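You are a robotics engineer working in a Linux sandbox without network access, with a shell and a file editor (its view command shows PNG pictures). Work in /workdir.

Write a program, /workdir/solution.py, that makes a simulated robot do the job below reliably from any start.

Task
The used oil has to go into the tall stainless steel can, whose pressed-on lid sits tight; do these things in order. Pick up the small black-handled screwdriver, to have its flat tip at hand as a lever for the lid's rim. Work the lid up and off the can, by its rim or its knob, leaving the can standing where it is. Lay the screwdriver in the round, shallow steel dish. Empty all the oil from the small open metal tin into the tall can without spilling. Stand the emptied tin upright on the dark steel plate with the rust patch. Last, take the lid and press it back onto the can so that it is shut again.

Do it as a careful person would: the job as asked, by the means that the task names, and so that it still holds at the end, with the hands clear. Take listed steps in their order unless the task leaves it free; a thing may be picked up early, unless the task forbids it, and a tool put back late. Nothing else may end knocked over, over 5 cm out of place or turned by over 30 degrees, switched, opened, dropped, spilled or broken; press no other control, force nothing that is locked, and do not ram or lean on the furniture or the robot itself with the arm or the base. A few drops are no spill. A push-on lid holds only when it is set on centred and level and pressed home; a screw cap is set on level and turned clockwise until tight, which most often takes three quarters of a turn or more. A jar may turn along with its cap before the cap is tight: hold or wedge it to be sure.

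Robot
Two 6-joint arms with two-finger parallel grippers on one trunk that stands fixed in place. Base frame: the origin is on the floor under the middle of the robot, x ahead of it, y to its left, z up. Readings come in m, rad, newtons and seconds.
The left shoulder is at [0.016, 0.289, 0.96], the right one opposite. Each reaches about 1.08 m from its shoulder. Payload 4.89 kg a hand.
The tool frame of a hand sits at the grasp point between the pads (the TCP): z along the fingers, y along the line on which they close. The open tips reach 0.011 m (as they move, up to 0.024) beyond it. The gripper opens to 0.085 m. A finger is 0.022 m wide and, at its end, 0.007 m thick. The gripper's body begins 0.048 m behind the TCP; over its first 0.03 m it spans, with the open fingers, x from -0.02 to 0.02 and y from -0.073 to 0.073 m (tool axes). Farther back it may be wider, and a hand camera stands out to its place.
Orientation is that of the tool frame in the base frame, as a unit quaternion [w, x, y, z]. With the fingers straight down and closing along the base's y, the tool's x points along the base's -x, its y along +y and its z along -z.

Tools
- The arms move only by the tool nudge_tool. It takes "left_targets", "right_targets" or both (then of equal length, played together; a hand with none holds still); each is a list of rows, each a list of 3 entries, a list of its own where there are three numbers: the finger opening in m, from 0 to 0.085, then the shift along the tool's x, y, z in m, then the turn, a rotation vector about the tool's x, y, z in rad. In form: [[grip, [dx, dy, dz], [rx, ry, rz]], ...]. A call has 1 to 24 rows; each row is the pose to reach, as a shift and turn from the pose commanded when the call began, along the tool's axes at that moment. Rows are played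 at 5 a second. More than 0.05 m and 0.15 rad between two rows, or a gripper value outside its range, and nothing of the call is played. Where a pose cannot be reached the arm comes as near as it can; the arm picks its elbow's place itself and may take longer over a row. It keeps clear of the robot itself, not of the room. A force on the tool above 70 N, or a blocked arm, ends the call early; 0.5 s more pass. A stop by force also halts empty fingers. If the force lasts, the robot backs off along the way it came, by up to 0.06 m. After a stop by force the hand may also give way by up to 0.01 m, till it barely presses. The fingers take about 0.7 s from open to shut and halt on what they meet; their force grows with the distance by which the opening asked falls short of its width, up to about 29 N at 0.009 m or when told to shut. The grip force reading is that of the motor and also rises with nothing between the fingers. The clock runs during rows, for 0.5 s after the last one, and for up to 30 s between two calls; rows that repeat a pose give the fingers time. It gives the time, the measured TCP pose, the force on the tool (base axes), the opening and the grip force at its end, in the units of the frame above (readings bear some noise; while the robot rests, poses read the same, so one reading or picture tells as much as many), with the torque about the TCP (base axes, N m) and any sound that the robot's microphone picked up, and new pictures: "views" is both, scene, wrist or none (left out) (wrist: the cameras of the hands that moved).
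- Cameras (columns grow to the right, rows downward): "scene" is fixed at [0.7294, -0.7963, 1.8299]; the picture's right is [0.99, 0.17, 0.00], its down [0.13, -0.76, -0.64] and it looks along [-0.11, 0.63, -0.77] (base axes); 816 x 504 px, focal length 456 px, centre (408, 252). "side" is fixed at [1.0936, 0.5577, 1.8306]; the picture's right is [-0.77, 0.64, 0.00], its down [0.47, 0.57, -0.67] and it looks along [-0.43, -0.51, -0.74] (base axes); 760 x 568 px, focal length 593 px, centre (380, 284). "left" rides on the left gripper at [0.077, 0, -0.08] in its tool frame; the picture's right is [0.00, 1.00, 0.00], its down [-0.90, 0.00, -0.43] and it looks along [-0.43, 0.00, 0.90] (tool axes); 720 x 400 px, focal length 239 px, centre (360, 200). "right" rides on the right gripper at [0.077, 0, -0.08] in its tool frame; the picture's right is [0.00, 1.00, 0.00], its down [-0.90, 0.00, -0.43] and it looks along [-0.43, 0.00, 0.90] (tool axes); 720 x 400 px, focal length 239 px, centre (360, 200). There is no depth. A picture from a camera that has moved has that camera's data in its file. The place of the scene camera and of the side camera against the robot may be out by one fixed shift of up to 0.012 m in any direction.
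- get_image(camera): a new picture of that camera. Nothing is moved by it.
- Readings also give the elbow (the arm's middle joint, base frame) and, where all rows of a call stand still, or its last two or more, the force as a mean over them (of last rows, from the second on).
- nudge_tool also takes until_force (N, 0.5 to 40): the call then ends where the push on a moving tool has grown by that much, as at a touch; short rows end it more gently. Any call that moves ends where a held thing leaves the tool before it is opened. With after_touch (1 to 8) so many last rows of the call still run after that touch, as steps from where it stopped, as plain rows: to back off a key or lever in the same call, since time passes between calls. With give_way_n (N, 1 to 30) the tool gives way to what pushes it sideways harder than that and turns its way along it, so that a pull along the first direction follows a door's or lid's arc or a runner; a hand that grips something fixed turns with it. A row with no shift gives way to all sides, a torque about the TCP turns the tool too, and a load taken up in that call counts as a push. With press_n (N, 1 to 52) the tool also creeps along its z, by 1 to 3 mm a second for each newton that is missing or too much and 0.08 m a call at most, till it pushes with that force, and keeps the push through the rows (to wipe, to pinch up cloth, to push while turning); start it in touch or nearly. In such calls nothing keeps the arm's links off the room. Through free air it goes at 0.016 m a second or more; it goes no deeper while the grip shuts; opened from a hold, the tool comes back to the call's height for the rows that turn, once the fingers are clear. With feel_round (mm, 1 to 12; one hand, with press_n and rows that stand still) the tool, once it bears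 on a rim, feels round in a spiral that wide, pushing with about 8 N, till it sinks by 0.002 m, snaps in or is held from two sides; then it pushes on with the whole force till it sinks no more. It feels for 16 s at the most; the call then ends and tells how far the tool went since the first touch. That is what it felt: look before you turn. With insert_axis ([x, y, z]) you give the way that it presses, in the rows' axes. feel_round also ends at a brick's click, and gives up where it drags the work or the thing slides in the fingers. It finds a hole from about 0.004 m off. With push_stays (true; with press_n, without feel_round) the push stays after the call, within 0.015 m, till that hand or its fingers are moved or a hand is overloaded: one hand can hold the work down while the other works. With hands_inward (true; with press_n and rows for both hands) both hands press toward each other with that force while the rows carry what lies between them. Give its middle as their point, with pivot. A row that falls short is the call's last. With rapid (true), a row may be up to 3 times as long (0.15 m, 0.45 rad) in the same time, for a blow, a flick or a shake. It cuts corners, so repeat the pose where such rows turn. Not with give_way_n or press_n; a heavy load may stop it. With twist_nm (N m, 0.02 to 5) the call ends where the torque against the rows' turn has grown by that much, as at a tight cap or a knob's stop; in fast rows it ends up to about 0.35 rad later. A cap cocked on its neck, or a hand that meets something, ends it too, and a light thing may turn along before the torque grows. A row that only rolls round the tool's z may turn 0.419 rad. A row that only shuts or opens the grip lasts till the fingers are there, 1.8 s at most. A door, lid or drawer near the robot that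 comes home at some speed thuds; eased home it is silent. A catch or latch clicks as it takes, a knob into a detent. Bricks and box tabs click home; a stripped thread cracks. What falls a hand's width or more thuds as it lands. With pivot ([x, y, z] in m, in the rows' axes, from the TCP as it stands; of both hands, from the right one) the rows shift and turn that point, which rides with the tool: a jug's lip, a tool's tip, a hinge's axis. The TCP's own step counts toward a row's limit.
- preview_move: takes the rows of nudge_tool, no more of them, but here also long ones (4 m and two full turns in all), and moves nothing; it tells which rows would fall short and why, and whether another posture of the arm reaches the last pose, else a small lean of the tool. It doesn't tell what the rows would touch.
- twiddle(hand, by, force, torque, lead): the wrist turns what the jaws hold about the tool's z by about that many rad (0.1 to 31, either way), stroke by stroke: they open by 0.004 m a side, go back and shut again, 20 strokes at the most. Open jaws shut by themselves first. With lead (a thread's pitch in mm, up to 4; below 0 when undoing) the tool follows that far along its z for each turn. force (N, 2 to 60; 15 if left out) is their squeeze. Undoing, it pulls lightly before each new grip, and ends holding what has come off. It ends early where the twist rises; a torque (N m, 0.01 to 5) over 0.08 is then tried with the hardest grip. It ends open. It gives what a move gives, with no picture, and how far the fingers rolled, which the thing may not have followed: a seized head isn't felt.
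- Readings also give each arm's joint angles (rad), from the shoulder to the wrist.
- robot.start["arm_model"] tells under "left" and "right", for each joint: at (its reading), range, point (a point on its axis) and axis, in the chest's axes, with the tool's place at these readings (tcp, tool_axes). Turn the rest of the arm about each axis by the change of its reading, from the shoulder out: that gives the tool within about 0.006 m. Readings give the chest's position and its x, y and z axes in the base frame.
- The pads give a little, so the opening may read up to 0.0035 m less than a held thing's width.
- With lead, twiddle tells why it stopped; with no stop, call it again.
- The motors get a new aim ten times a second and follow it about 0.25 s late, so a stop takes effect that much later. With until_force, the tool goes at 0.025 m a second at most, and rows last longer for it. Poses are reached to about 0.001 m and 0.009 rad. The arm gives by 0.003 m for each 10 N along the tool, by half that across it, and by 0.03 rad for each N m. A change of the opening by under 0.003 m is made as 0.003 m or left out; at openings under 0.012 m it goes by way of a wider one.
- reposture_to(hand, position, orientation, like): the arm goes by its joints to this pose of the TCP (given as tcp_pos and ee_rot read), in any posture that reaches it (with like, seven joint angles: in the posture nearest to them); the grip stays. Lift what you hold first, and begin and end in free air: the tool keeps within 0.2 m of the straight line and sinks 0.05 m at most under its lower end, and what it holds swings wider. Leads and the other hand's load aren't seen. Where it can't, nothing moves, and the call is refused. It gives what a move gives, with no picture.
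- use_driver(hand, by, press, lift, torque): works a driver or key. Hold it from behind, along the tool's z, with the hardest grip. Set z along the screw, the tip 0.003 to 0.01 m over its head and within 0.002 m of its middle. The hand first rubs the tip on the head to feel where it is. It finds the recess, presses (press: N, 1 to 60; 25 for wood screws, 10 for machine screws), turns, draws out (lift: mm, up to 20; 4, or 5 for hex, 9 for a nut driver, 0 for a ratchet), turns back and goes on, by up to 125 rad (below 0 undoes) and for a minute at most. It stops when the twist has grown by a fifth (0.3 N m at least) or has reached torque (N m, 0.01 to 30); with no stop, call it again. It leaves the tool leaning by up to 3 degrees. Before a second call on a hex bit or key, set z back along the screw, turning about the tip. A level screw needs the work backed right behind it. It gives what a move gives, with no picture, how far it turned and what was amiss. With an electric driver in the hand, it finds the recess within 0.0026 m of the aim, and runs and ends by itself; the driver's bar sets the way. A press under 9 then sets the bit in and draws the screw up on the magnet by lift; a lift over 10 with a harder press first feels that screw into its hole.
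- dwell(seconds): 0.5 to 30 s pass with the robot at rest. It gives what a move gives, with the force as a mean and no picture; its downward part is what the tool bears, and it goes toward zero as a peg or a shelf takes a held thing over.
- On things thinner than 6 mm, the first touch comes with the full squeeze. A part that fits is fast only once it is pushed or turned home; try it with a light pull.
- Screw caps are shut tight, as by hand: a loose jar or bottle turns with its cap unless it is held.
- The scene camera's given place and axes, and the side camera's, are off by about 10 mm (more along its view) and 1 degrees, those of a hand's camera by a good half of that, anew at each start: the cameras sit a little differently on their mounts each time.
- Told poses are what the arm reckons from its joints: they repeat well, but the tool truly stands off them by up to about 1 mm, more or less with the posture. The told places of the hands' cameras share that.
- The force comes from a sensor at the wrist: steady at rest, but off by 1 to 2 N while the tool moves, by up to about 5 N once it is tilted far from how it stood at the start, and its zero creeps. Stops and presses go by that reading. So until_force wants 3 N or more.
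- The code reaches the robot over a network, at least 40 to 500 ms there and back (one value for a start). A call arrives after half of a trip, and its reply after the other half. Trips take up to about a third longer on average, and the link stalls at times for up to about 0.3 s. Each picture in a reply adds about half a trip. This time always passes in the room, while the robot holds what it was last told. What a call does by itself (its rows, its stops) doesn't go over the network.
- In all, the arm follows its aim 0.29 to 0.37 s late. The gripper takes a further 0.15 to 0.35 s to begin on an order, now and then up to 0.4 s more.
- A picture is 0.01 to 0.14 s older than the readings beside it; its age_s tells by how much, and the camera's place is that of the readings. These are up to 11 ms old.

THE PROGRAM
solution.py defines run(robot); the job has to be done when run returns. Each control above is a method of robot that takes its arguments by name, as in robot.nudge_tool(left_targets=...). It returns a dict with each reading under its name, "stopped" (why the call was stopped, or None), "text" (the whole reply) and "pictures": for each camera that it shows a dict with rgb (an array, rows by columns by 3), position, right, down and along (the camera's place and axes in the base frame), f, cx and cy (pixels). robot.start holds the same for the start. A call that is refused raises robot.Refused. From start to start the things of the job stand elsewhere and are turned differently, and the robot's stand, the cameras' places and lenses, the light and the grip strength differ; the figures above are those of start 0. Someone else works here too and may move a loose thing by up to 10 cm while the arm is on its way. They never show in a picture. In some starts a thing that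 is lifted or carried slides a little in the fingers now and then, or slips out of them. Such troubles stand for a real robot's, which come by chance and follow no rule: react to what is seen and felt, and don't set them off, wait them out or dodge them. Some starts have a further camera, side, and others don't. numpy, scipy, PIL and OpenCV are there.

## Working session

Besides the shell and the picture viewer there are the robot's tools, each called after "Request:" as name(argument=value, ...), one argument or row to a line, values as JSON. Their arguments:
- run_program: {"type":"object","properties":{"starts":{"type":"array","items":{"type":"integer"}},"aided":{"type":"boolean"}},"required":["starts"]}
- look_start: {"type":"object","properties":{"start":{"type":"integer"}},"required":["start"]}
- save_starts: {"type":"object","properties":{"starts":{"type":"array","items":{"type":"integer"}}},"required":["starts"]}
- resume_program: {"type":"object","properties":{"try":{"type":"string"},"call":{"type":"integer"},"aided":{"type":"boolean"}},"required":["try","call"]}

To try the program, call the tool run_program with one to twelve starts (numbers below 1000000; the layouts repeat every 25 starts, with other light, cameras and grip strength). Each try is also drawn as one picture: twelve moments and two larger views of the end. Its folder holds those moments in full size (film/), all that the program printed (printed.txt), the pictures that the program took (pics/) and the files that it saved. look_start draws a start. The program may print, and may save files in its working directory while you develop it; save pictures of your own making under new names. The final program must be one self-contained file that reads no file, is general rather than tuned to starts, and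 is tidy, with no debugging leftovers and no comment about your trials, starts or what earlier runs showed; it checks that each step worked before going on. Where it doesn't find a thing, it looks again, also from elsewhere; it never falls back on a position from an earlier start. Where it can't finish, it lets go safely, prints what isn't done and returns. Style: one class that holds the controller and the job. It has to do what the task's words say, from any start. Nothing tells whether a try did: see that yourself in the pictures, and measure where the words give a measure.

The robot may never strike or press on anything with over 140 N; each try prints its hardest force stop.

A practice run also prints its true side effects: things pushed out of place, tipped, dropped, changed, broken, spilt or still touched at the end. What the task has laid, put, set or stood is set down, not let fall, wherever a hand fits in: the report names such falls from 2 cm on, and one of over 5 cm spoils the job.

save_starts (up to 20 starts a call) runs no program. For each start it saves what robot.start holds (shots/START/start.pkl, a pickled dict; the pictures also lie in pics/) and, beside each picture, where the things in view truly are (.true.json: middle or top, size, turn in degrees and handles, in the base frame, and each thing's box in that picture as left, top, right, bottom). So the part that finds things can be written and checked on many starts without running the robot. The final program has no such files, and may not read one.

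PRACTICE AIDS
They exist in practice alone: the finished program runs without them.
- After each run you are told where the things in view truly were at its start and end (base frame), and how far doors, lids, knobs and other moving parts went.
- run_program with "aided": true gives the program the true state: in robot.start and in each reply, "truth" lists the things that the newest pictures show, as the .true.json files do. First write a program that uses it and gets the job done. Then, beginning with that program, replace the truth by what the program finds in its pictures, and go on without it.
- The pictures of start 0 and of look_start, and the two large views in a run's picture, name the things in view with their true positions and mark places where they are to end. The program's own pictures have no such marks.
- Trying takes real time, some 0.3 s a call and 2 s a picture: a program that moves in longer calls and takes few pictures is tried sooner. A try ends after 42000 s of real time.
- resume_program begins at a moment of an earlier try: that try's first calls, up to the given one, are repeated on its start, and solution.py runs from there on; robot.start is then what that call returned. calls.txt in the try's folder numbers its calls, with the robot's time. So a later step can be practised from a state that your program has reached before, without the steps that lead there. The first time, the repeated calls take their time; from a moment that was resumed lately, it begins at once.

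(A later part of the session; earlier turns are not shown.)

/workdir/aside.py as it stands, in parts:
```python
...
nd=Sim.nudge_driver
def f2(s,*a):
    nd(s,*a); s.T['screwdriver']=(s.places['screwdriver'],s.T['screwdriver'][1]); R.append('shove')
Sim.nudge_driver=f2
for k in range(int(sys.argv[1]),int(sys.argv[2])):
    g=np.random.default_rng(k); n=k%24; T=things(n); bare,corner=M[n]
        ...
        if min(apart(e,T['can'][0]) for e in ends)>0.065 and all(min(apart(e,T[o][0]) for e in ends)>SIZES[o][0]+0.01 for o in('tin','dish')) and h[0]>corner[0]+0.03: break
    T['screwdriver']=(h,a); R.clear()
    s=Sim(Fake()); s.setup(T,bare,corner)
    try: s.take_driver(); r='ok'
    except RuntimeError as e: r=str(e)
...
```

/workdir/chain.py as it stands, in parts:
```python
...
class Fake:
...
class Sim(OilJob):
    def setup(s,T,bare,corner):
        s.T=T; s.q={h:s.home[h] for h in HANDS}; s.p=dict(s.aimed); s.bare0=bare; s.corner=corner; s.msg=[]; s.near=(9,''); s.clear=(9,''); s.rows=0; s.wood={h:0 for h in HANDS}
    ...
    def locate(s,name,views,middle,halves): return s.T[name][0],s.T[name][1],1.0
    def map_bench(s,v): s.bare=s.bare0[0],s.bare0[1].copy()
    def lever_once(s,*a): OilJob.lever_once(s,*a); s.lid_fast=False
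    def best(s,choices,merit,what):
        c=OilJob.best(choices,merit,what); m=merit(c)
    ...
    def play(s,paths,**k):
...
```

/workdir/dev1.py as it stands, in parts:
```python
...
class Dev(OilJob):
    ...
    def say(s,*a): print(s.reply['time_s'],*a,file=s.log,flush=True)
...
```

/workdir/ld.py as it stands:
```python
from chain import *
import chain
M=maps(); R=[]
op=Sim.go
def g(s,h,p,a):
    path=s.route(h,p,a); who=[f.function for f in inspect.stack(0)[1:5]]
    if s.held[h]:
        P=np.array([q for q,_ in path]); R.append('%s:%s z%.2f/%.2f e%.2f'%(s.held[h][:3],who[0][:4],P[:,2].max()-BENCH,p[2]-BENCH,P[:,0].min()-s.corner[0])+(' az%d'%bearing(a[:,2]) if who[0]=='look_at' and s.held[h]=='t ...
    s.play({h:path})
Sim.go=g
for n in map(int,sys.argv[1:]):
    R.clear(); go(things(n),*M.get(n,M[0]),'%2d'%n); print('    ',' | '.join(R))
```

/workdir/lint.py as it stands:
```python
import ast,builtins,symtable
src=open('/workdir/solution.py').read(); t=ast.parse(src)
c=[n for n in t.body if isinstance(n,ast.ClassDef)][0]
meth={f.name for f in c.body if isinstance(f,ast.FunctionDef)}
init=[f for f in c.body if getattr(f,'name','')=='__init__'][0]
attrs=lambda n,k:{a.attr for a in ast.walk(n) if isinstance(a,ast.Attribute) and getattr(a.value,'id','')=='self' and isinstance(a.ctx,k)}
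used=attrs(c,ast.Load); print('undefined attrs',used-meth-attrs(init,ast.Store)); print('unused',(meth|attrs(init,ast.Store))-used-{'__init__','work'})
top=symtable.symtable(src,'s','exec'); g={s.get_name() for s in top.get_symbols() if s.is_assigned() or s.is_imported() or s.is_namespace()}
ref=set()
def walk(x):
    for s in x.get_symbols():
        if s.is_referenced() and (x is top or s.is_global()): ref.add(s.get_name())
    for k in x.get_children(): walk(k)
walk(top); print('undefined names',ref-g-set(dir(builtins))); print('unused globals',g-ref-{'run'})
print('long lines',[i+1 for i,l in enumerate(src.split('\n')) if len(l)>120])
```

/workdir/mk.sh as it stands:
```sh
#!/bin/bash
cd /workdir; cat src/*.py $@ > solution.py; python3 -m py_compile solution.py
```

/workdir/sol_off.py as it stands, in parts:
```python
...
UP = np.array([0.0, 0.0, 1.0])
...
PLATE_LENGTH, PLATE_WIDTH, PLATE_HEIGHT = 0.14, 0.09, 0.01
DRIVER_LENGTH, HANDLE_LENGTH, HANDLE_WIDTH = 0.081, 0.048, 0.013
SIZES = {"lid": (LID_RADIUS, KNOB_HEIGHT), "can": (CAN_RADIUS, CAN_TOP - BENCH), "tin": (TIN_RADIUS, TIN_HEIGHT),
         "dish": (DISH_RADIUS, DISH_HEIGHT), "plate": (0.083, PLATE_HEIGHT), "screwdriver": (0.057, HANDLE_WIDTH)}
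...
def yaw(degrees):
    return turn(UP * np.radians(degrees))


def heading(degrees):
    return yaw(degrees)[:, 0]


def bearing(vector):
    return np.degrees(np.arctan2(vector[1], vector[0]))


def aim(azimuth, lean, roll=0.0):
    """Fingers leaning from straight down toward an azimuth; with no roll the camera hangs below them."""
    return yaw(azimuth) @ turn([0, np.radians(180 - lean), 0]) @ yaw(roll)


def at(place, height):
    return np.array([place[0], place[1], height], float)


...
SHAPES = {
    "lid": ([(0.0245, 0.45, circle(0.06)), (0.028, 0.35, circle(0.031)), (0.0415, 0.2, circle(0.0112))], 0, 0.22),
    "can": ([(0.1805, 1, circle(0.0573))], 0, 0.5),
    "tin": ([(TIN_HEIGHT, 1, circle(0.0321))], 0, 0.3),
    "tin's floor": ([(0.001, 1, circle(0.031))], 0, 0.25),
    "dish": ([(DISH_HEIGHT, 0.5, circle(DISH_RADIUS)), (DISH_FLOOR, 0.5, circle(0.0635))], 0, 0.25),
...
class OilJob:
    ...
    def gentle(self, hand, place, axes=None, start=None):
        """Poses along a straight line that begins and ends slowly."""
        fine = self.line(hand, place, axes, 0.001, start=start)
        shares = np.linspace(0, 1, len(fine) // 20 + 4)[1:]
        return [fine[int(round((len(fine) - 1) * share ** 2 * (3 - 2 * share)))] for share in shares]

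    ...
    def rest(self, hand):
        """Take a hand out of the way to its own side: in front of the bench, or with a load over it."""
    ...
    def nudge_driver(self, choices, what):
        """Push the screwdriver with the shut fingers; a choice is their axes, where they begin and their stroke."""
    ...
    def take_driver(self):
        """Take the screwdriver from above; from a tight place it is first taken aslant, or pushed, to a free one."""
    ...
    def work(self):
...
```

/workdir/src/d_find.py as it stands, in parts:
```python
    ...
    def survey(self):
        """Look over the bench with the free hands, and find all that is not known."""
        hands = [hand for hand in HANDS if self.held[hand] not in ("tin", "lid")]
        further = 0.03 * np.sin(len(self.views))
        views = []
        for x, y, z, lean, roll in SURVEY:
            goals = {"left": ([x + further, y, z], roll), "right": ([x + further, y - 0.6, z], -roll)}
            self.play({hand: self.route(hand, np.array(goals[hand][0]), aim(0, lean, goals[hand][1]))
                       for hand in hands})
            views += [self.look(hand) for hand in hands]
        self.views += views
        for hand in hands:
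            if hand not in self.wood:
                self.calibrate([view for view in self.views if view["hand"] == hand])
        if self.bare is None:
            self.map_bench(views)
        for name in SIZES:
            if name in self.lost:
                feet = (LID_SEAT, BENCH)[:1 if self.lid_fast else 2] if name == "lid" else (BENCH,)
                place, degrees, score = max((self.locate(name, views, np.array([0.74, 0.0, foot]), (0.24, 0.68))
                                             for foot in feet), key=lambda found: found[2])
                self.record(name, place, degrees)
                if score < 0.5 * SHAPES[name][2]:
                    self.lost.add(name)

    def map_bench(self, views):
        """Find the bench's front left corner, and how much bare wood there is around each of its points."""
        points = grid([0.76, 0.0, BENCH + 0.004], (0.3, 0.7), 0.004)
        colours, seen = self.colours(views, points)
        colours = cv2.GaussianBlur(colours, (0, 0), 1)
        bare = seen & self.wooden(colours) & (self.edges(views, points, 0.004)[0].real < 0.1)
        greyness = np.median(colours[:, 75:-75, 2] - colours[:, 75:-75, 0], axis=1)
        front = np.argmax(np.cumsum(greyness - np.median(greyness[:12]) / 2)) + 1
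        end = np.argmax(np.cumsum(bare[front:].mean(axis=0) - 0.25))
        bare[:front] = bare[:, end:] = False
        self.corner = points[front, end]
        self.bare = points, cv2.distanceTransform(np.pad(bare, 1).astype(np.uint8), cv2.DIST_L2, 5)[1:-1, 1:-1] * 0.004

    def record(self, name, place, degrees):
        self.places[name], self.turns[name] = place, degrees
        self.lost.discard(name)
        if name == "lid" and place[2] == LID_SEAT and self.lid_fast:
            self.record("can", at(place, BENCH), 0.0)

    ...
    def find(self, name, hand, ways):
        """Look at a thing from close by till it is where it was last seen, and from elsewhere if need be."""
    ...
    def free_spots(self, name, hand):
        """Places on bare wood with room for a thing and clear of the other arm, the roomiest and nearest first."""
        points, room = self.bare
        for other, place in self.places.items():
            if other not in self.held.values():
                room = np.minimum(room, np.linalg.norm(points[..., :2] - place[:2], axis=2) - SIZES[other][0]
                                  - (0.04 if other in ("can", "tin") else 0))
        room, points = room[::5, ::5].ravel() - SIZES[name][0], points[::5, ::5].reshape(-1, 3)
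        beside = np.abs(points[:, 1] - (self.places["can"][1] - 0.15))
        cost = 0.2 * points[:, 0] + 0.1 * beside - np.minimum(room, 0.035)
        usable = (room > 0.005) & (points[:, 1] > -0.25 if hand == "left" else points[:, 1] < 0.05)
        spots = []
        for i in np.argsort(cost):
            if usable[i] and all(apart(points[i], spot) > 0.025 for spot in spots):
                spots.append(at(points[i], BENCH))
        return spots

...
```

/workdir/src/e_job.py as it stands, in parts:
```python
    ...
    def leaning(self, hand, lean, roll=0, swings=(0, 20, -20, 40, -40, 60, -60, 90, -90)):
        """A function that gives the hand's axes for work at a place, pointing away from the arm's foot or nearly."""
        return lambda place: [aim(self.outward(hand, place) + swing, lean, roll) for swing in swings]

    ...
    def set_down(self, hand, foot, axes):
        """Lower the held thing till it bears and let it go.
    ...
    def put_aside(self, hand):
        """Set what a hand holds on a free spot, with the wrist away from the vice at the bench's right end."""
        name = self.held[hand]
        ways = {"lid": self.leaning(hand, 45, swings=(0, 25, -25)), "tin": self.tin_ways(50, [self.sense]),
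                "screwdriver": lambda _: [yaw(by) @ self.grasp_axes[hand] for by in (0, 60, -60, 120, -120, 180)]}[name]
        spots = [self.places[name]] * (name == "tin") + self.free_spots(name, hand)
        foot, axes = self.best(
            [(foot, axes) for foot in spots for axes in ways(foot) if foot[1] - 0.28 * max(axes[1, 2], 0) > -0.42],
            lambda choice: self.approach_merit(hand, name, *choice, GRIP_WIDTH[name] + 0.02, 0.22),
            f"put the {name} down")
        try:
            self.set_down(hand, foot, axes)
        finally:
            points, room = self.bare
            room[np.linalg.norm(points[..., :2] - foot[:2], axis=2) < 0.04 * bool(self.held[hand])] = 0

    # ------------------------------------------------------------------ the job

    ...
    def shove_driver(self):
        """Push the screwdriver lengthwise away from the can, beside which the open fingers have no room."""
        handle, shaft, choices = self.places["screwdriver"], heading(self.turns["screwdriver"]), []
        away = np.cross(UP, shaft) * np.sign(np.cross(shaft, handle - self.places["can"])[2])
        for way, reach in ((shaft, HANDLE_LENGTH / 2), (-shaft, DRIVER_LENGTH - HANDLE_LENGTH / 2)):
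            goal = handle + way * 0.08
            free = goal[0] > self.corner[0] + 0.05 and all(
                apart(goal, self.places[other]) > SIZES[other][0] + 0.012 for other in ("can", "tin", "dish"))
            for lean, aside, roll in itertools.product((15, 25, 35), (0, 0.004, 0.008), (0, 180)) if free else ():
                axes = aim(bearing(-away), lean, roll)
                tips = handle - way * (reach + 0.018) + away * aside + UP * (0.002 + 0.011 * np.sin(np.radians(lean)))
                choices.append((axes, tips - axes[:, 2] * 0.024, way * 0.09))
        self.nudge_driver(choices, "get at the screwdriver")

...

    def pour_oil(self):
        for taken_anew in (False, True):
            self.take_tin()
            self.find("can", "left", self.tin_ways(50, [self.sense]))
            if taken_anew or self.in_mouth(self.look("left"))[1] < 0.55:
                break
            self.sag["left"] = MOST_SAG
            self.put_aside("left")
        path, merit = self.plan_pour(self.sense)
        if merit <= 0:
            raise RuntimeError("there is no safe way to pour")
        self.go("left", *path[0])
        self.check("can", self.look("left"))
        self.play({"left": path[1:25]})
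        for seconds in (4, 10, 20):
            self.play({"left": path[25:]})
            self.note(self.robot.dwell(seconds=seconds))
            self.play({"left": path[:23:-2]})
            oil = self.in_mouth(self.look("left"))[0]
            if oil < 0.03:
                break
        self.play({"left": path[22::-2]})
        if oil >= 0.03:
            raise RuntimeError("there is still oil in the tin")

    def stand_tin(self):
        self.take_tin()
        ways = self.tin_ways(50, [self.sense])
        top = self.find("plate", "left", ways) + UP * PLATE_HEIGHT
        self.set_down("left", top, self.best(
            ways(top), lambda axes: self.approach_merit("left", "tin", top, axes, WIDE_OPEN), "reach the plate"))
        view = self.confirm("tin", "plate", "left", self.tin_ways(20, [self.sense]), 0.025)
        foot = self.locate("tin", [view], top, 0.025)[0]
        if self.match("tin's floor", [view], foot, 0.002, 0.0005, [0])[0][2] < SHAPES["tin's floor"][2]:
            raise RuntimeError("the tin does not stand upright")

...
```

```bash
cd /workdir && cp -r src src_bak_085 && python3 - <<'E'
def sub(p,*pairs):
    s=open(p).read()
    for old,new in pairs:
        assert s.count(old)==1,(p,old,s.count(old)); s=s.replace(old,new)
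    open(p,'w').write(s)
sub('src/d_find.py',
('''                if score < 0.5 * SHAPES[name][2]:
                    self.lost.add(name)
''','''                if score < 0.5 * SHAPES[name][2]:
                    self.lost.add(name)
                else:
                    self.mark_bench(place, SIZES[name][0], True)
'''),
('''        """Find the bench's front left corner, and how much bare wood there is around each of its points."""
''','''        """Find the bench's front left corner, and which of its points are bare wood."""
'''),
('''        bare[:front] = bare[:, end:] = False
        self.corner = points[front, end]
        self.bare = points, cv2.distanceTransform(np.pad(bare, 1).astype(np.uint8), cv2.DIST_L2, 5)[1:-1, 1:-1] * 0.004
''','''        self.corner = points[front, end]
        self.bare = points[front:, :end], bare[front:, :end]

    def mark_bench(self, place, radius, free):
        """Change the map of bare wood; the things of the job are left out of it, as their places are known."""
        points, bare = self.bare
        bare[np.linalg.norm((points - place)[..., :2], axis=2) < radius] = free
'''),
('''        points, room = self.bare
        for other, place''','''        points, bare = self.bare
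        room = cv2.distanceTransform(np.pad(bare, 1).astype(np.uint8), cv2.DIST_L2, 5)[1:-1, 1:-1] * 0.004
        for other, place'''))
sub('src/e_job.py',
('''                "screwdriver": lambda _: [yaw(by) @ self.grasp_axes[hand] for by in (0, 60, -60, 120, -120, 180)]}[name]
''','''                "screwdriver": lambda _: [yaw(by) @ self.grasp_axes[hand]
                                          for by in sorted(range(-180, 180, 30), key=abs)]}[name]
'''),
('''        try:
            self.set_down(hand, foot, axes)
        finally:
            points, room = self.bare
            room[np.linalg.norm(points[..., :2] - foot[:2], axis=2) < 0.04 * bool(self.held[hand])] = 0
''','''        try:
            self.set_down(hand, foot, axes)
        finally:
            self.mark_bench(foot, 0.004, not self.held[hand])
'''),
('''    def pour_oil(self):
        for taken_anew''','''    def pour_oil(self):
        if not self.held["left"]:
            self.find("plate", "left", self.leaning("left", 25))
        for taken_anew'''),
('''            raise RuntimeError("there is still oil in the tin")
''','''            raise RuntimeError("there is still oil in the tin")
        onward = heading(bearing(self.places["plate"] - self.places["can"]))
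        self.play({"left": self.gentle("left", at(self.places["can"] + onward * 0.12, path[0][0][2]))})
'''),
('''        top = self.find("plate", "left", ways) + UP * PLATE_HEIGHT
''','''        top = (self.find("plate", "left", ways) if self.failures else self.places["plate"]) + UP * PLATE_HEIGHT
'''))
sub('chain.py',("    def map_bench(s,v): s.bare=s.bare0[0],s.bare0[1].copy()\n",
"""    def map_bench(s,v):
        P,B=s.bare0; i,j=np.argwhere((P==s.corner).all(axis=2))[0]; s.bare=P[i:,:j],B[i:,:j]>0
"""))
E
./mk.sh && python3 lint.py; (python3 ld.py 0 1 2 3 4 5 6 7 8 9 10 11 12 >/tmp/a1 & python3 ld.py 13 14 15 16 17 18 19 20 21 22 23 24 > /tmp/a2 & wait); cat /tmp/a1 /tmp/a2 | sed 's/.*\(lid:set_[^|]*\).*\(tin:set_[^|]*\).*/      \1 \2/' | paste - - | cut -c1-220
```

```text
undefined attrs set()
unused set()
undefined names set()
unused globals set()
long lines []
 0 rows 776 near 0.169 g clr 0.009 take left 1s | 	      lid:set_ z0.27/0.10 e0.07  tin:set_ z0.25/0.08 e0.10 
 1 rows 794 near 0.169 g clr 0.009 take left 1s | 	      lid:set_ z0.27/0.10 e0.09  tin:set_ z0.25/0.08 e0.05 
 2 rows 774 near 0.169 g clr 0.009 take left 1s | 	      lid:set_ z0.27/0.10 e0.09  tin:set_ z0.25/0.08 e0.21 
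 3 rows 779 near 0.169 g clr 0.009 take left 1s | 	      lid:set_ z0.27/0.10 e0.09  tin:set_ z0.25/0.08 e0.13 
 4 rows 859 near 0.169 g clr 0.009 take left 2s | 	      lid:set_ z0.27/0.10 e0.11  tin:set_ z0.25/0.08 e0.10 
 5 rows 824 near 0.170 g clr 0.008 take right 1s | 	      lid:set_ z0.27/0.10 e0.09  tin:set_ z0.25/0.08 e0.07 
 6 rows 773 near 0.169 g clr 0.009 take left 1s | 	      lid:set_ z0.27/0.10 e0.09  tin:set_ z0.25/0.08 e0.06 
 7 rows 784 near 0.169 g clr 0.009 take left 1s | 	      lid:set_ z0.27/0.10 e0.07  tin:set_ z0.25/0.08 e0.11 
 8 rows 777 near 0.169 g clr 0.009 take left 1s | 	      lid:set_ z0.27/0.10 e0.19  tin:set_ z0.25/0.08 e0.15 
 9 rows 802 near 0.170 g clr 0.009 take left 1s | 	      lid:set_ z0.27/0.10 e0.09  tin:set_ z0.25/0.08 e0.15 
10 rows 773 near 0.169 g clr 0.009 take left 1s | 	      lid:set_ z0.27/0.10 e0.07  tin:set_ z0.25/0.08 e0.20 
11 rows 811 near 0.169 g clr 0.009 take left 1s | 	      lid:set_ z0.27/0.10 e0.07  tin:set_ z0.25/0.08 e0.14 
12 rows 879 near 0.169 g clr 0.009 take left 2s | 	      lid:set_ z0.27/0.10 e0.09  tin:set_ z0.25/0.08 e0.08 
13 rows 816 near 0.129 g clr 0.009 take left 1s | 	      lid:set_ z0.27/0.10 e0.07  tin:set_ z0.25/0.08 e0.10 
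14 rows 784 near 0.129 g clr 0.009 take left 1s | 	      lid:set_ z0.27/0.10 e0.09  tin:set_ z0.25/0.08 e0.16 
15 rows 869 near 0.165 g clr 0.009 take left 1s | 	      lid:set_ z0.27/0.10 e0.09  tin:set_ z0.25/0.08 e0.16 
16 rows 786 near 0.169 g clr 0.009 take left 1s | 	      lid:set_ z0.27/0.10 e0.09  tin:set_ z0.25/0.08 e0.06 
17 rows 804 near 0.169 g clr 0.009 take left 1s | 	      lid:set_ z0.27/0.10 e0.09  tin:set_ z0.25/0.08 e0.12 
18 rows 796 near 0.169 g clr 0.009 take left 1s | 	      lid:set_ z0.27/0.10 e0.09  tin:set_ z0.25/0.08 e0.15 
19 rows 817 near 0.169 g clr 0.009 take left 1s | 	      lid:set_ z0.27/0.10 e0.07  tin:set_ z0.25/0.08 e0.13 
20 rows 808 near 0.169 g clr 0.009 take left 1s | 	      lid:set_ z0.27/0.10 e0.07  tin:set_ z0.25/0.08 e0.18 
21 rows 768 near 0.169 g clr 0.009 take left 1s | 	      lid:set_ z0.27/0.10 e0.09  tin:set_ z0.25/0.08 e0.18 
22 rows 770 near 0.183 g clr 0.009 take left 2s | 	      lid:set_ z0.27/0.10 e0.19  tin:set_ z0.25/0.08 e0.17 
23 rows 802 near 0.169 g clr 0.009 take left 1s | 	      lid:set_ z0.27/0.10 e0.09  tin:set_ z0.25/0.08 e0.14 
24 rows 781 near 0.169 g clr 0.009 take left 1s | tight look at the dish 0.40	      lid:set_ z0.27/0.10 e0.15  tin:set_ z0.25/0.08 e-0.04 
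```

```bash
cd /workdir && cat > ed.py <<'E'
def sub(p,*pairs):
    s=open(p).read()
    for old,new in pairs:
        assert s.count(old)==1,(p,old,s.count(old)); s=s.replace(old,new)
    open(p,'w').write(s)
E
python3 - <<'E'
import sys; sys.path.insert(0,'/workdir')
from ed import sub
sub('/workdir/src/d_find.py',
('''        cost = 0.2 * points[:, 0] + 0.1 * beside - np.minimum(room, 0.035)
''','''        cost = 0.2 * np.abs(points[:, 0] - self.corner[0] - 0.13) + 0.1 * beside - np.minimum(room, 0.035)
'''))
sub('/workdir/aside.py',
("    T['screwdriver']=(h,a); R.clear()\n    s=Sim(Fake()); s.setup(T,bare,corner)\n","    R.clear()\n    s=Sim(Fake()); s.setup(T,bare,corner); s.survey(); T['screwdriver']=(h,a); s.record('screwdriver',h,a)\n"))
E
(python3 ld.py 0 1 2 3 4 5 6 7 8 9 10 11 12 >/tmp/a1 & python3 ld.py 13 14 15 16 17 18 19 20 21 22 23 > /tmp/a2 & wait); cat /tmp/a1 /tmp/a2 | sed 's/.*\(lid:set_[^|]*\).*/ \1/; s/rows.*near//; s/clr.*s |//' | paste - - - - - - | cut -c1-220;  (timeout 500 python3 aside.py 0 24 > /tmp/a1 & timeout 500 python3 aside.py 24 48 > /tmp/a2 & wait); cat /tmp/a1 /tmp/a2 | grep -v " ok " | cut -c1-200; cat /tmp/a1 /tmp/a2 | grep -o "spot([^)]*)" | tr '\n' ' '; grep "^19" /tmp/a1
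```

```text
 0  0.169 g  	 lid:set_ z0.27/0.10 e0.15 	 1  0.169 g  	 lid:set_ z0.27/0.10 e0.11 	 2  0.169 g  	 lid:set_ z0.27/0.10 e0.11 
 3  0.161 g  	 lid:set_ z0.27/0.10 e0.13 	 4  0.169 g  	 lid:set_ z0.27/0.10 e0.13 	 5  0.170 g  	 lid:set_ z0.27/0.10 e0.09 
 6  0.169 g  	 lid:set_ z0.27/0.10 e0.13 	 7  0.169 g  	 lid:set_ z0.27/0.10 e0.11 	 8  0.169 g  	 lid:set_ z0.27/0.10 e0.19 
 9  0.170 g  	 lid:set_ z0.27/0.10 e0.11 	10  0.169 g  	 lid:set_ z0.27/0.10 e0.13 	11  0.169 g  	 lid:set_ z0.27/0.10 e0.07 
12  0.169 g  	 lid:set_ z0.27/0.10 e0.11 	13  0.129 g  	 lid:set_ z0.27/0.10 e0.13 	14  0.129 g  	 lid:set_ z0.27/0.10 e0.11 
15  0.151 g  	 lid:set_ z0.27/0.10 e0.13 	16  0.169 g  	 lid:set_ z0.27/0.10 e0.11 	17  0.169 g  	 lid:set_ z0.27/0.10 e0.09 
18  0.169 g  	 lid:set_ z0.27/0.10 e0.11 	19  0.169 g  	 lid:set_ z0.27/0.10 e0.09 	20  0.169 g  	 lid:set_ z0.27/0.10 e0.09 
21  0.169 g  	 lid:set_ z0.27/0.10 e0.11 	22  0.183 g  	 lid:set_ z0.27/0.10 e0.19 	23  0.169 g  	 lid:set_ z0.27/0.10 e0.13 
0 can [0.85 0.01] [ 0.013 -0.078] 15 edge 0.65 there is no safe way to get at the screwdriver [] []
4 can [0.71 0.24] [ 0.069 -0.054] 351 edge 0.55 there is no safe way to get at the screwdriver [] []
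5 can [ 0.65 -0.09] [ 0.053 -0.083] 186 edge 0.55 there is no safe way to get at the screwdriver [] []
9 can [0.8  0.02] [ 0.053 -0.06 ] 217 edge 0.60 there is no safe way to get at the screwdriver [] []
16 can [0.72 0.07] [-0.001 -0.085] 34 edge 0.55 there is no safe way to get at the screwdriver ['shove'] []
20 can [0.78 0.07] [-0.01  -0.084] 26 edge 0.60 there is no safe way to get at the screwdriver ['shove'] []
27 can [0.71 0.01] [ 0.025 -0.077] 44 edge 0.55 there is no safe way to get at the screwdriver ['shove'] []
29 can [ 0.65 -0.09] [-0.035 -0.076] 8 edge 0.55 there is no room to take the screwdriver well ['shove', 'shove', 'shove'] ['tight get at the screwdriver 0.28', 'tight get at the screwdriver 0.35']
31 can [ 0.74 -0.02] [ 0.052 -0.05 ] 242 edge 0.60 there is no safe way to get at the screwdriver [] []
37 can [ 0.77 -0.01] [ 0.03  -0.088] 25 edge 0.60 there is no safe way to get at the screwdriver ['shove'] []
41 can [ 0.77 -0.03] [ 0.078 -0.058] 45 edge 0.55 there is no safe way to get at the screwdriver [] []
42 can [0.76 0.04] [ 0.022 -0.07 ] 351 edge 0.55 there is no room to take the screwdriver well ['shove', 'shove', 'shove'] []
spot(0.69 -0.18) spot(0.74 -0.08) spot(0.72 -0.08) spot(0.72 -0.20) spot(0.73 -0.06) spot(0.72 -0.18) spot(0.74 -0.18) spot(0.77 -0.12) spot(0.65 -0.18) spot(0.69 -0.14) spot(0.70 -0.14) spot(0.79 -0.08) spot(0.72 -0.18) spot(0.81 -0.18) spot(0.69 -0.18) spot(0.74 -0.08) spot(0.69 -0.12) spot(0.72 -0.08) spot(0.77 -0.06) spot(0.72 -0.16) spot(0.72 -0.12) spot(0.84 -0.18) spot(0.72 -0.18) spot(0.77 -0.12) spot(0.72 -0.22) spot(0.67 -0.14) spot(0.70 -0.10) spot(0.79 -0.08) spot(0.76 -0.30) spot(0.72 -0.18) 19 can [0.75 0.03] [-0.077 -0.026] 259 edge 0.60 ok ['spot(0.70 -0.14) lean 62 wrist [ 0.54 -0.35  0.99] [ 0.52 -0.47  0.99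]'] ['tight take the screwdriver 0.41']
```

```bash
cd /workdir && python3 - <<'E'
import sys; sys.path.insert(0,'/workdir')
from ed import sub
sub('/workdir/src/e_job.py',
('''        for way, reach in ((shaft, HANDLE_LENGTH / 2), (-shaft, DRIVER_LENGTH - HANDLE_LENGTH / 2)):
''','''        ends = (shaft, HANDLE_LENGTH / 2), (-shaft, DRIVER_LENGTH - HANDLE_LENGTH / 2)
        for way, reach in sorted(ends, key=lambda end: end[0] @ heading(45)):
'''),
('''            for lean, aside, roll in itertools.product((15, 25, 35), (0, 0.004, 0.008), (0, 180)) if free else ():
                axes = aim(bearing(-away), lean, roll)
''','''            for swing, lean, aside, roll in itertools.product(
                    (0, -30, 30, -60, 60), (15, 25, 35, 45), (0, 0.004, 0.008), (0, 180)) if free else ():
                axes = aim(bearing(-away) + swing, lean, roll)
'''))
E
(timeout 570 python3 aside.py 0 24 > /tmp/a1 & timeout 570 python3 aside.py 24 48 > /tmp/a2 & wait); cat /tmp/a1 /tmp/a2 | wc -l;  cat /tmp/a1 /tmp/a2 | grep -E "shove|no " | sed 's/wrist[^]]*][^]]*]//' | cut -c1-200
```

```text
48
0 can [0.85 0.01] [ 0.013 -0.078] 15 edge 0.65 ok ['shove', 'spot(0.81 -0.18) lean 20 '] []
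1 can [0.69 0.02] [ 0.049 -0.068] 198 edge 0.55 ok ['shove', 'spot(0.69 -0.18) lean 34 '] []
3 can [0.71 0.01] [-0.073 -0.029] 288 edge 0.55 ok ['shove'] []
4 can [0.71 0.24] [ 0.069 -0.054] 351 edge 0.55 there is no safe way to get at the screwdriver [] []
5 can [ 0.65 -0.09] [ 0.053 -0.083] 186 edge 0.55 there is no safe way to get at the screwdriver [] []
9 can [0.8  0.02] [ 0.053 -0.06 ] 217 edge 0.60 ok ['shove', 'spot(0.72 -0.16) lean 20 '] []
10 can [0.8  0.16] [ 0.028 -0.095] 153 edge 0.60 ok ['shove', 'shove'] ['tight take the screwdriver 0.47']
11 can [ 0.74 -0.02] [ 0.01  -0.082] 184 edge 0.60 ok ['shove'] ['tight take the screwdriver 0.24']
15 can [ 0.78 -0.04] [ 0.029 -0.077] 165 edge 0.60 ok ['shove', 'shove'] []
16 can [0.72 0.07] [-0.001 -0.085] 34 edge 0.55 ok ['shove'] []
17 can [ 0.77 -0.03] [ 0.047 -0.059] 201 edge 0.55 ok ['shove', 'spot(0.65 -0.18) lean 38 '] []
20 can [0.78 0.07] [-0.01  -0.084] 26 edge 0.60 ok ['shove'] []
22 can [ 0.82 -0.13] [ 0.017 -0.084] 356 edge 0.60 ok ['shove', 'spot(0.76 -0.30) lean 50 '] []
25 can [0.69 0.02] [ 0.083 -0.051] 44 edge 0.55 ok ['shove', 'spot(0.69 -0.18) lean 49 '] []
27 can [0.71 0.01] [ 0.025 -0.077] 44 edge 0.55 ok ['shove'] []
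29 can [ 0.65 -0.09] [-0.035 -0.076] 8 edge 0.55 there is no room to take the screwdriver well ['shove', 'shove', 'shove'] ['tight get at the screwdriver 0.28', 'tight get at the screwdriver 0.35']
31 can [ 0.74 -0.02] [ 0.052 -0.05 ] 242 edge 0.60 there is no safe way to get at the screwdriver ['shove'] ['tight look at the screwdriver 0.32']
35 can [ 0.74 -0.02] [-0.046 -0.072] 337 edge 0.60 ok ['shove', 'spot(0.84 -0.18) lean 22 '] []
36 can [ 0.79 -0.  ] [-0.069 -0.048] 322 edge 0.60 ok ['shove'] []
37 can [ 0.77 -0.01] [ 0.03  -0.088] 25 edge 0.60 ok ['shove'] []
41 can [ 0.77 -0.03] [ 0.078 -0.058] 45 edge 0.55 ok ['shove', 'spot(0.65 -0.18) lean 25 '] ['UNREACH end nudge_driver right', 'off-path nudge_driver right 1', 'off-path look_at right 8', 'tight take 
42 can [0.76 0.04] [ 0.022 -0.07 ] 351 edge 0.55 ok ['shove', 'shove'] []
43 can [0.75 0.03] [ 0.014 -0.07 ] 7 edge 0.60 ok ['shove', 'spot(0.70 -0.14) lean 50 '] []
```

```bash
cd /workdir && python3 - <<'E'
import sys; sys.path.insert(0,'/workdir')
from ed import sub
sub('/workdir/aside.py',
("""    nd(s,*a); s.T['screwdriver']=(s.places['screwdriver'],s.T['screwdriver'][1]); R.append('shove')
""","""    nd(s,*a); s.T['screwdriver']=(s.places['screwdriver'],s.T['screwdriver'][1]); ax,b,st=s.chosen
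    R.append('shove to %d, lean %d, off push dir %d'%(bearing(st),round(np.degrees(np.arccos(-ax[2,2]))),abs((bearing(ax[:,2])-bearing(st)+180)%360-180)))
ob=Sim.best
def b2(s,c,m,w):
    r=ob(s,c,m,w)
    if 'get at' in w: s.chosen=r
    return r
Sim.best=b2
"""),("for k in range(int(sys.argv[1]),int(sys.argv[2])):","for k in (map(int,sys.argv[1].split(',')) if ',' in sys.argv[1] else range(int(sys.argv[1]),int(sys.argv[2]))):"))
E
(timeout 570 python3 aside.py 0,1,3,9,10,11,15,16,17,20 > /tmp/a1 & timeout 570 python3 aside.py 22,25,27,29,31,35,36,37,41,42,43 > /tmp/a2 & wait);  cat /tmp/a1 /tmp/a2 | sed "s/, 'spot[^']*'//; s/edge 0...//" | cut -c1-200
```

```text
0 can [0.85 0.01] [ 0.013 -0.078] 15  ok ['shove to -165, lean 35, off push dir 119'] []
1 can [0.69 0.02] [ 0.049 -0.068] 198  ok ['shove to -162, lean 25, off push dir 90'] []
3 can [0.71 0.01] [-0.073 -0.029] 288  ok ['shove to -71, lean 25, off push dir 90'] []
9 can [0.8  0.02] [ 0.053 -0.06 ] 217  ok ['shove to -142, lean 35, off push dir 120'] []
10 can [0.8  0.16] [ 0.028 -0.095] 153  ok ['shove to 153, lean 25, off push dir 90', 'shove to 153, lean 25, off push dir 90'] ['tight take the screwdriver 0.47']
11 can [ 0.74 -0.02] [ 0.01  -0.082] 184  ok ['shove to -175, lean 25, off push dir 90'] ['tight take the screwdriver 0.24']
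15 can [ 0.78 -0.04] [ 0.029 -0.077] 165  ok ['shove to 164, lean 45, off push dir 90', 'shove to 164, lean 45, off push dir 90'] []
16 can [0.72 0.07] [-0.001 -0.085] 34  ok ['shove to -146, lean 35, off push dir 90'] []
17 can [ 0.77 -0.03] [ 0.047 -0.059] 201  ok ['shove to -159, lean 25, off push dir 90'] []
20 can [0.78 0.07] [-0.01  -0.084] 26  ok ['shove to -154, lean 45, off push dir 120'] []
22 can [ 0.82 -0.13] [ 0.017 -0.084] 356  ok ['shove to 175, lean 25, off push dir 90'] []
25 can [0.69 0.02] [ 0.083 -0.051] 44  ok ['shove to -136, lean 15, off push dir 120'] []
27 can [0.71 0.01] [ 0.025 -0.077] 44  ok ['shove to -136, lean 25, off push dir 90'] []
29 can [ 0.65 -0.09] [-0.035 -0.076] 8  there is no room to take the screwdriver well ['shove to 8, lean 25, off push dir 90', 'shove to -171, lean 25, off push dir 90', 'shove to 8, lean 25, off push
31 can [ 0.74 -0.02] [ 0.052 -0.05 ] 242  there is no safe way to get at the screwdriver ['shove to 62, lean 45, off push dir 60'] ['tight look at the screwdriver 0.32']
35 can [ 0.74 -0.02] [-0.046 -0.072] 337  ok ['shove to -23, lean 25, off push dir 90'] []
36 can [ 0.79 -0.  ] [-0.069 -0.048] 322  ok ['shove to 141, lean 25, off push dir 90'] []
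37 can [ 0.77 -0.01] [ 0.03  -0.088] 25  ok ['shove to -155, lean 15, off push dir 120'] []
41 can [ 0.77 -0.03] [ 0.078 -0.058] 45  ok ['shove to 45, lean 15, off push dir 60'] ['UNREACH end nudge_driver right', 'off-path nudge_driver right 1', 'off-path look_at right 8', 'tight take the sc
42 can [0.76 0.04] [ 0.022 -0.07 ] 351  ok ['shove to 171, lean 45, off push dir 90', 'shove to 171, lean 45, off push dir 90'] []
43 can [0.75 0.03] [ 0.014 -0.07 ] 7  ok ['shove to -172, lean 25, off push dir 90'] []
```

```bash
cd /workdir && python3 - <<'E'
import sys; sys.path.insert(0,'/workdir')
from ed import sub
sub('/workdir/src/e_job.py',
('''        ends = (shaft, HANDLE_LENGTH / 2), (-shaft, DRIVER_LENGTH - HANDLE_LENGTH / 2)
        for way, reach in sorted(ends, key=lambda end: end[0] @ heading(45)):
''','''        for way, reach in ((shaft, HANDLE_LENGTH / 2), (-shaft, DRIVER_LENGTH - HANDLE_LENGTH / 2)):
'''),
('''            free = goal[0] > self.corner[0] + 0.05 and all(
''','''            behind_can = (goal - self.places["can"]) @ heading(45) > 0
            free = not behind_can and goal[0] > self.corner[0] + 0.05 and all(
'''),
("(0, -30, 30, -60, 60), (15, 25, 35, 45)","(0, -30), (15, 25, 35, 45)"))
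E
(timeout 570 python3 aside.py 0,1,3,9,10,11,15,16,17,20 > /tmp/a1 & timeout 570 python3 aside.py 22,25,27,29,31,35,36,37,41,42,43 > /tmp/a2 & wait);  cat /tmp/a1 /tmp/a2 | grep -v " ok " | cut -c1-130; grep -l shove dev*.py; cat dev10.py dev11.py | head -50
```

```text
29 can [ 0.65 -0.09] [-0.035 -0.076] 8 edge 0.55 there is no room to take the screwdriver well ['shove to 8, lean 25, off push dir
41 can [ 0.77 -0.03] [ 0.078 -0.058] 45 edge 0.55 there is no safe way to get at the screwdriver [] []
42 can [0.76 0.04] [ 0.022 -0.07 ] 351 edge 0.55 there is no room to take the screwdriver well ['shove to 171, lean 45, off push d
class R(P):
    def lever_once(s,az,rim,f):
        s.ev.append('L%d'%f); Dev.lever_once(s,az,rim,f); s.state(); s.ev.append('y%d/%d'%(s.tr['can']['yaw'],s.tr['lid']['yaw']))
def run(robot):
    s=R(robot); s.take_driver(); s.v={}
    for i in range(14):
        s.ev.clear()
        try:
            if not s.held['right']: s.take_driver()
            s.pry_lid(); r='ok'
        except RuntimeError as e: r='FAIL' if 'still fast' in str(e) else str(e)[:30]
        e=' '.join(s.ev); F=0
        try:
            if not s.lid_fast: F=s.resnap()
        except RuntimeError as x: e+=' '+str(x)[:30]
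        s.say('>>>',r,e,'| F %.0f'%F,s.lid_fast)
        if not s.lid_fast: break
def run(robot):
    s=Dev(robot)
    s.survey(); s.rest('right')
    r=s.take_lid(); s.say('>>> take_lid with a fast lid',r,s.tr['can'])
    s.let_go('left',s.places['lid']); s.rest('left')
    s.work()
```

```bash
cd /workdir && cat > dev12.py <<'E'
def run(robot):
    s=Dev(robot); s.take_driver(); can=s.places['can']
    off,a=((0.045,-0.065),37) if can[0]>0.79 else ((-0.001,-0.085),34) if can[0]<0.73 else ((-0.077,-0.026),79)
    h=can+at(off,0)-heading(a)*0.075; way=heading(a)
    axes=yaw(a-s.turns['screwdriver'])@s.grasp_axes['right']
    s.set_down('right',h+way*0.0085,axes); s.turns['screwdriver']=a; s.places['screwdriver']=h
    away=np.cross(UP,way)*np.sign(np.cross(way,h-can)[2]); ch=[]
    for lean,roll in itertools.product((15,25,35,45),(0,180)):
        ax=aim(bearing(-away),lean,roll); tips=h-way*0.042+UP*(0.002+0.011*np.sin(np.radians(lean)))
        ch.append((ax,tips-ax[:,2]*0.024,way*0.082))
    s.nudge_driver(ch,'wedge'); s.rest('right'); s.say('>>> wedged')
    nd=s.nudge_driver
    def f(*k): s.say('>>> shove'); nd(*k)
    s.nudge_driver=f
    try: s.work()
    finally: pickle.dump(s.dump,open('views.pkl','wb'))
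E
./mk.sh && python3 lint.py && ./mk.sh dev1.py dev12.py
```

```text
undefined attrs set()
unused set()
undefined names set()
unused globals set()
long lines []
```

Request:
run_program(
  starts=[9,16,19],
  aided=true,
)

```text
start 9: the program ran to its end; ended at 709 s after 305 calls; force stops 0; side effects: none; picture: runs/089_start9/film.png
truly, at the start (base frame, m): small screwdriver middle [0.742, -0.104, 0.886], turned -16.0 degrees; stainless rag can middle [0.799, 0.018, 0.971], turned 170.0 degrees; steel parts dish middle [0.779, -0.432, 0.901], turned -120.0 degrees; open oil tin middle [0.733, 0.192, 0.901], turned -17.0 degrees; rusty steel plate middle [0.754, 0.52, 0.885], turned -66.0 degrees; rag can lid middle [0.799, 0.018, 1.064], turned 170.0 degrees
truly, at the end (base frame, m): small screwdriver middle [0.852, -0.039, 0.886], turned 37.0 degrees; stainless rag can middle [0.784, 0.011, 0.971], turned 158.0 degrees; steel parts dish middle [0.779, -0.432, 0.901], turned -120.0 degrees; open oil tin middle [0.733, 0.192, 0.901], turned -17.0 degrees; rusty steel plate middle [0.754, 0.52, 0.885], turned -66.0 degrees; rag can lid middle [0.784, 0.011, 1.064], turned 158.0 degrees; aluminium workpiece middle [0.58, -0.765, 1.023], turned -90.0 degrees; vice jaw middle [0.568, -0.763, 0.955], slid to -0.0004 (shut -0.036, open 0.07); vice handle middle [0.474, -0.762, 0.933], turned to -39.4 degrees (shut 0.0, open 360.0)
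truly, parts that move: vice jaw slides from -36 (shut) to 70 (open) mm: -0.4 at the start, -0.4 to -0.4 on the way, -0.4 at the end; vice handle turns from 0 (shut) to 360 (open) degrees: -39.4 at the start, -39.4 to -39.4 on the way, -39.4 at the end
Trouble with picking up the screwdriver: there is no room to take the screwdriver well.
The right hand is not clear: the right hand did not get where it was sent.
Trouble with picking up the screwdriver: there is no room to take the screwdriver well.
The right hand is not clear: the right hand did not get where it was sent.
Trouble with picking up the screwdriver: the right hand did not get where it was sent.
Trouble with picking up the screwdriver: there is no room to take the screwdriver well.
The right hand is not clear: the right hand did not get where it was sent.
Trouble with picking up the screwdriver: there is no room to take the screwdriver well.
The right hand is not clear: the right hand did not get where it was sent.
Trouble with picking up the screwdriver: there is no room to take the screwdriver well.
The right hand is not clear: the right hand did not get where it was sent.
Trouble with picking up the screwdriver: there is no room to take the screwdriver well.
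The right hand is not clear: the right hand did not get where it was sent.
Trouble with picking up the screwdriver: the right hand did not get where it was sent.
Not done: picking up the screwdriver, taking the lid off, laying the screwdriver in the dish, pouring the oil, standing the tin on the plate, shutting the can.

start 16: the program ran to its end; ended at 589 s after 336 calls; force stops 0; side effects: none; picture: runs/089_start16/film.png
truly, at the start (base frame, m): small screwdriver middle [0.684, -0.093, 0.886], turned 41.0 degrees; stainless rag can middle [0.72, 0.07, 0.971], turned 97.0 degrees; steel parts dish middle [0.728, -0.388, 0.901], turned -32.0 degrees; open oil tin middle [0.587, 0.318, 0.901], turned 152.0 degrees; rusty steel plate middle [0.609, 0.523, 0.885], turned 51.0 degrees; rag can lid middle [0.72, 0.07, 1.064], turned 97.0 degrees
truly, at the end (base frame, m): small screwdriver middle [0.728, -0.002, 0.886], turned 33.0 degrees; stainless rag can middle [0.72, 0.07, 0.971], turned 97.0 degrees; steel parts dish middle [0.728, -0.388, 0.901], turned -32.0 degrees; open oil tin middle [0.587, 0.318, 0.901], turned 152.0 degrees; rusty steel plate middle [0.609, 0.523, 0.885], turned 51.0 degrees; rag can lid middle [0.72, 0.07, 1.064], turned 97.0 degrees; aluminium workpiece middle [0.53, -0.765, 1.023], turned -90.0 degrees; vice jaw middle [0.518, -0.762, 0.955], slid to -0.0004 (shut -0.036, open 0.07); vice handle middle [0.424, -0.762, 0.933], turned to -39.4 degrees (shut 0.0, open 360.0)
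truly, parts that move: vice jaw slides from -36 (shut) to 70 (open) mm: -0.4 at the start, -0.4 to -0.4 on the way, -0.4 at the end; lamp lower arm turns from -10 (shut) to 14 (open) degrees: -0 at the start, -0 to -0 on the way, -0 at the end; vice handle turns from 0 (shut) to 360 (open) degrees: -39.4 at the start, -39.4 to -39.4 on the way, -39.4 at the end
Trouble with picking up the screwdriver: the screwdriver is not to be seen.
Trouble with picking up the screwdriver: the screwdriver is not to be seen.
Trouble with picking up the screwdriver: the screwdriver is not to be seen.
Trouble with picking up the screwdriver: the screwdriver is not to be seen.
Trouble with picking up the screwdriver: the screwdriver is not to be seen.
Trouble with picking up the screwdriver: the screwdriver is not to be seen.
Trouble with picking up the screwdriver: the screwdriver is not to be seen.
Trouble with picking up the screwdriver: the screwdriver is not to be seen.
Not done: picking up the screwdriver, taking the lid off, laying the screwdriver in the dish, pouring the oil, standing the tin on the plate, shutting the can.

start 19: the program ran to its end; ended at 648 s after 336 calls; force stops 0; side effects: none; picture: runs/089_start19/film.png
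truly, at the start (base frame, m): small screwdriver middle [0.701, -0.125, 0.886], turned -35.0 degrees; stainless rag can middle [0.751, 0.034, 0.971], turned 83.0 degrees; steel parts dish middle [0.776, -0.362, 0.901], turned 78.0 degrees; open oil tin middle [0.817, 0.271, 0.901], turned -15.0 degrees; rusty steel plate middle [0.731, 0.574, 0.885], turned 77.0 degrees; rag can lid middle [0.751, 0.034, 1.064], turned 83.0 degrees
truly, at the end (base frame, m): small screwdriver middle [0.68, 0.019, 0.886], turned 79.0 degrees; stainless rag can middle [0.751, 0.034, 0.971], turned 83.0 degrees; steel parts dish middle [0.776, -0.362, 0.901], turned 78.0 degrees; open oil tin middle [0.817, 0.271, 0.901], turned -15.0 degrees; rusty steel plate middle [0.731, 0.574, 0.885], turned 77.0 degrees; rag can lid middle [0.751, 0.034, 1.064], turned 83.0 degrees; aluminium workpiece middle [0.58, -0.715, 1.023], turned -90.0 degrees; vice jaw middle [0.568, -0.713, 0.955], slid to -0.0004 (shut -0.036, open 0.07); vice handle middle [0.474, -0.712, 0.933], turned to -39.4 degrees (shut 0.0, open 360.0); vice tommy bar middle [0.471, -0.67, 0.882], slid to -0.0 (shut 0.0, open 0.132)
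truly, parts that move: vice jaw slides from -36 (shut) to 70 (open) mm: -0.4 at the start, -0.4 to -0.4 on the way, -0.4 at the end; vice handle turns from 0 (shut) to 360 (open) degrees: -39.4 at the start, -39.4 to -39.4 on the way, -39.4 at the end; vice tommy bar slides from 0 (shut) to 132 (open) mm: -0 at the start, -0 to -0 on the way, -0 at the end; lamp lower arm turns from -10 (shut) to 14 (open) degrees: -0 at the start, -0 to -0 on the way, -0 at the end
Trouble with picking up the screwdriver: the screwdriver is not to be seen.
Trouble with picking up the screwdriver: the screwdriver is not to be seen.
Trouble with picking up the screwdriver: the screwdriver is not to be seen.
Trouble with picking up the screwdriver: the screwdriver is not to be seen.
Trouble with picking up the screwdriver: the screwdriver is not to be seen.
Trouble with picking up the screwdriver: the screwdriver is not to be seen.
Trouble with picking up the screwdriver: the screwdriver is not to be seen.
Trouble with picking up the screwdriver: the screwdriver is not to be seen.
Not done: picking up the screwdriver, taking the lid off, laying the screwdriver in the dish, pouring the oil, standing the tin on the plate, shutting the can.
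```

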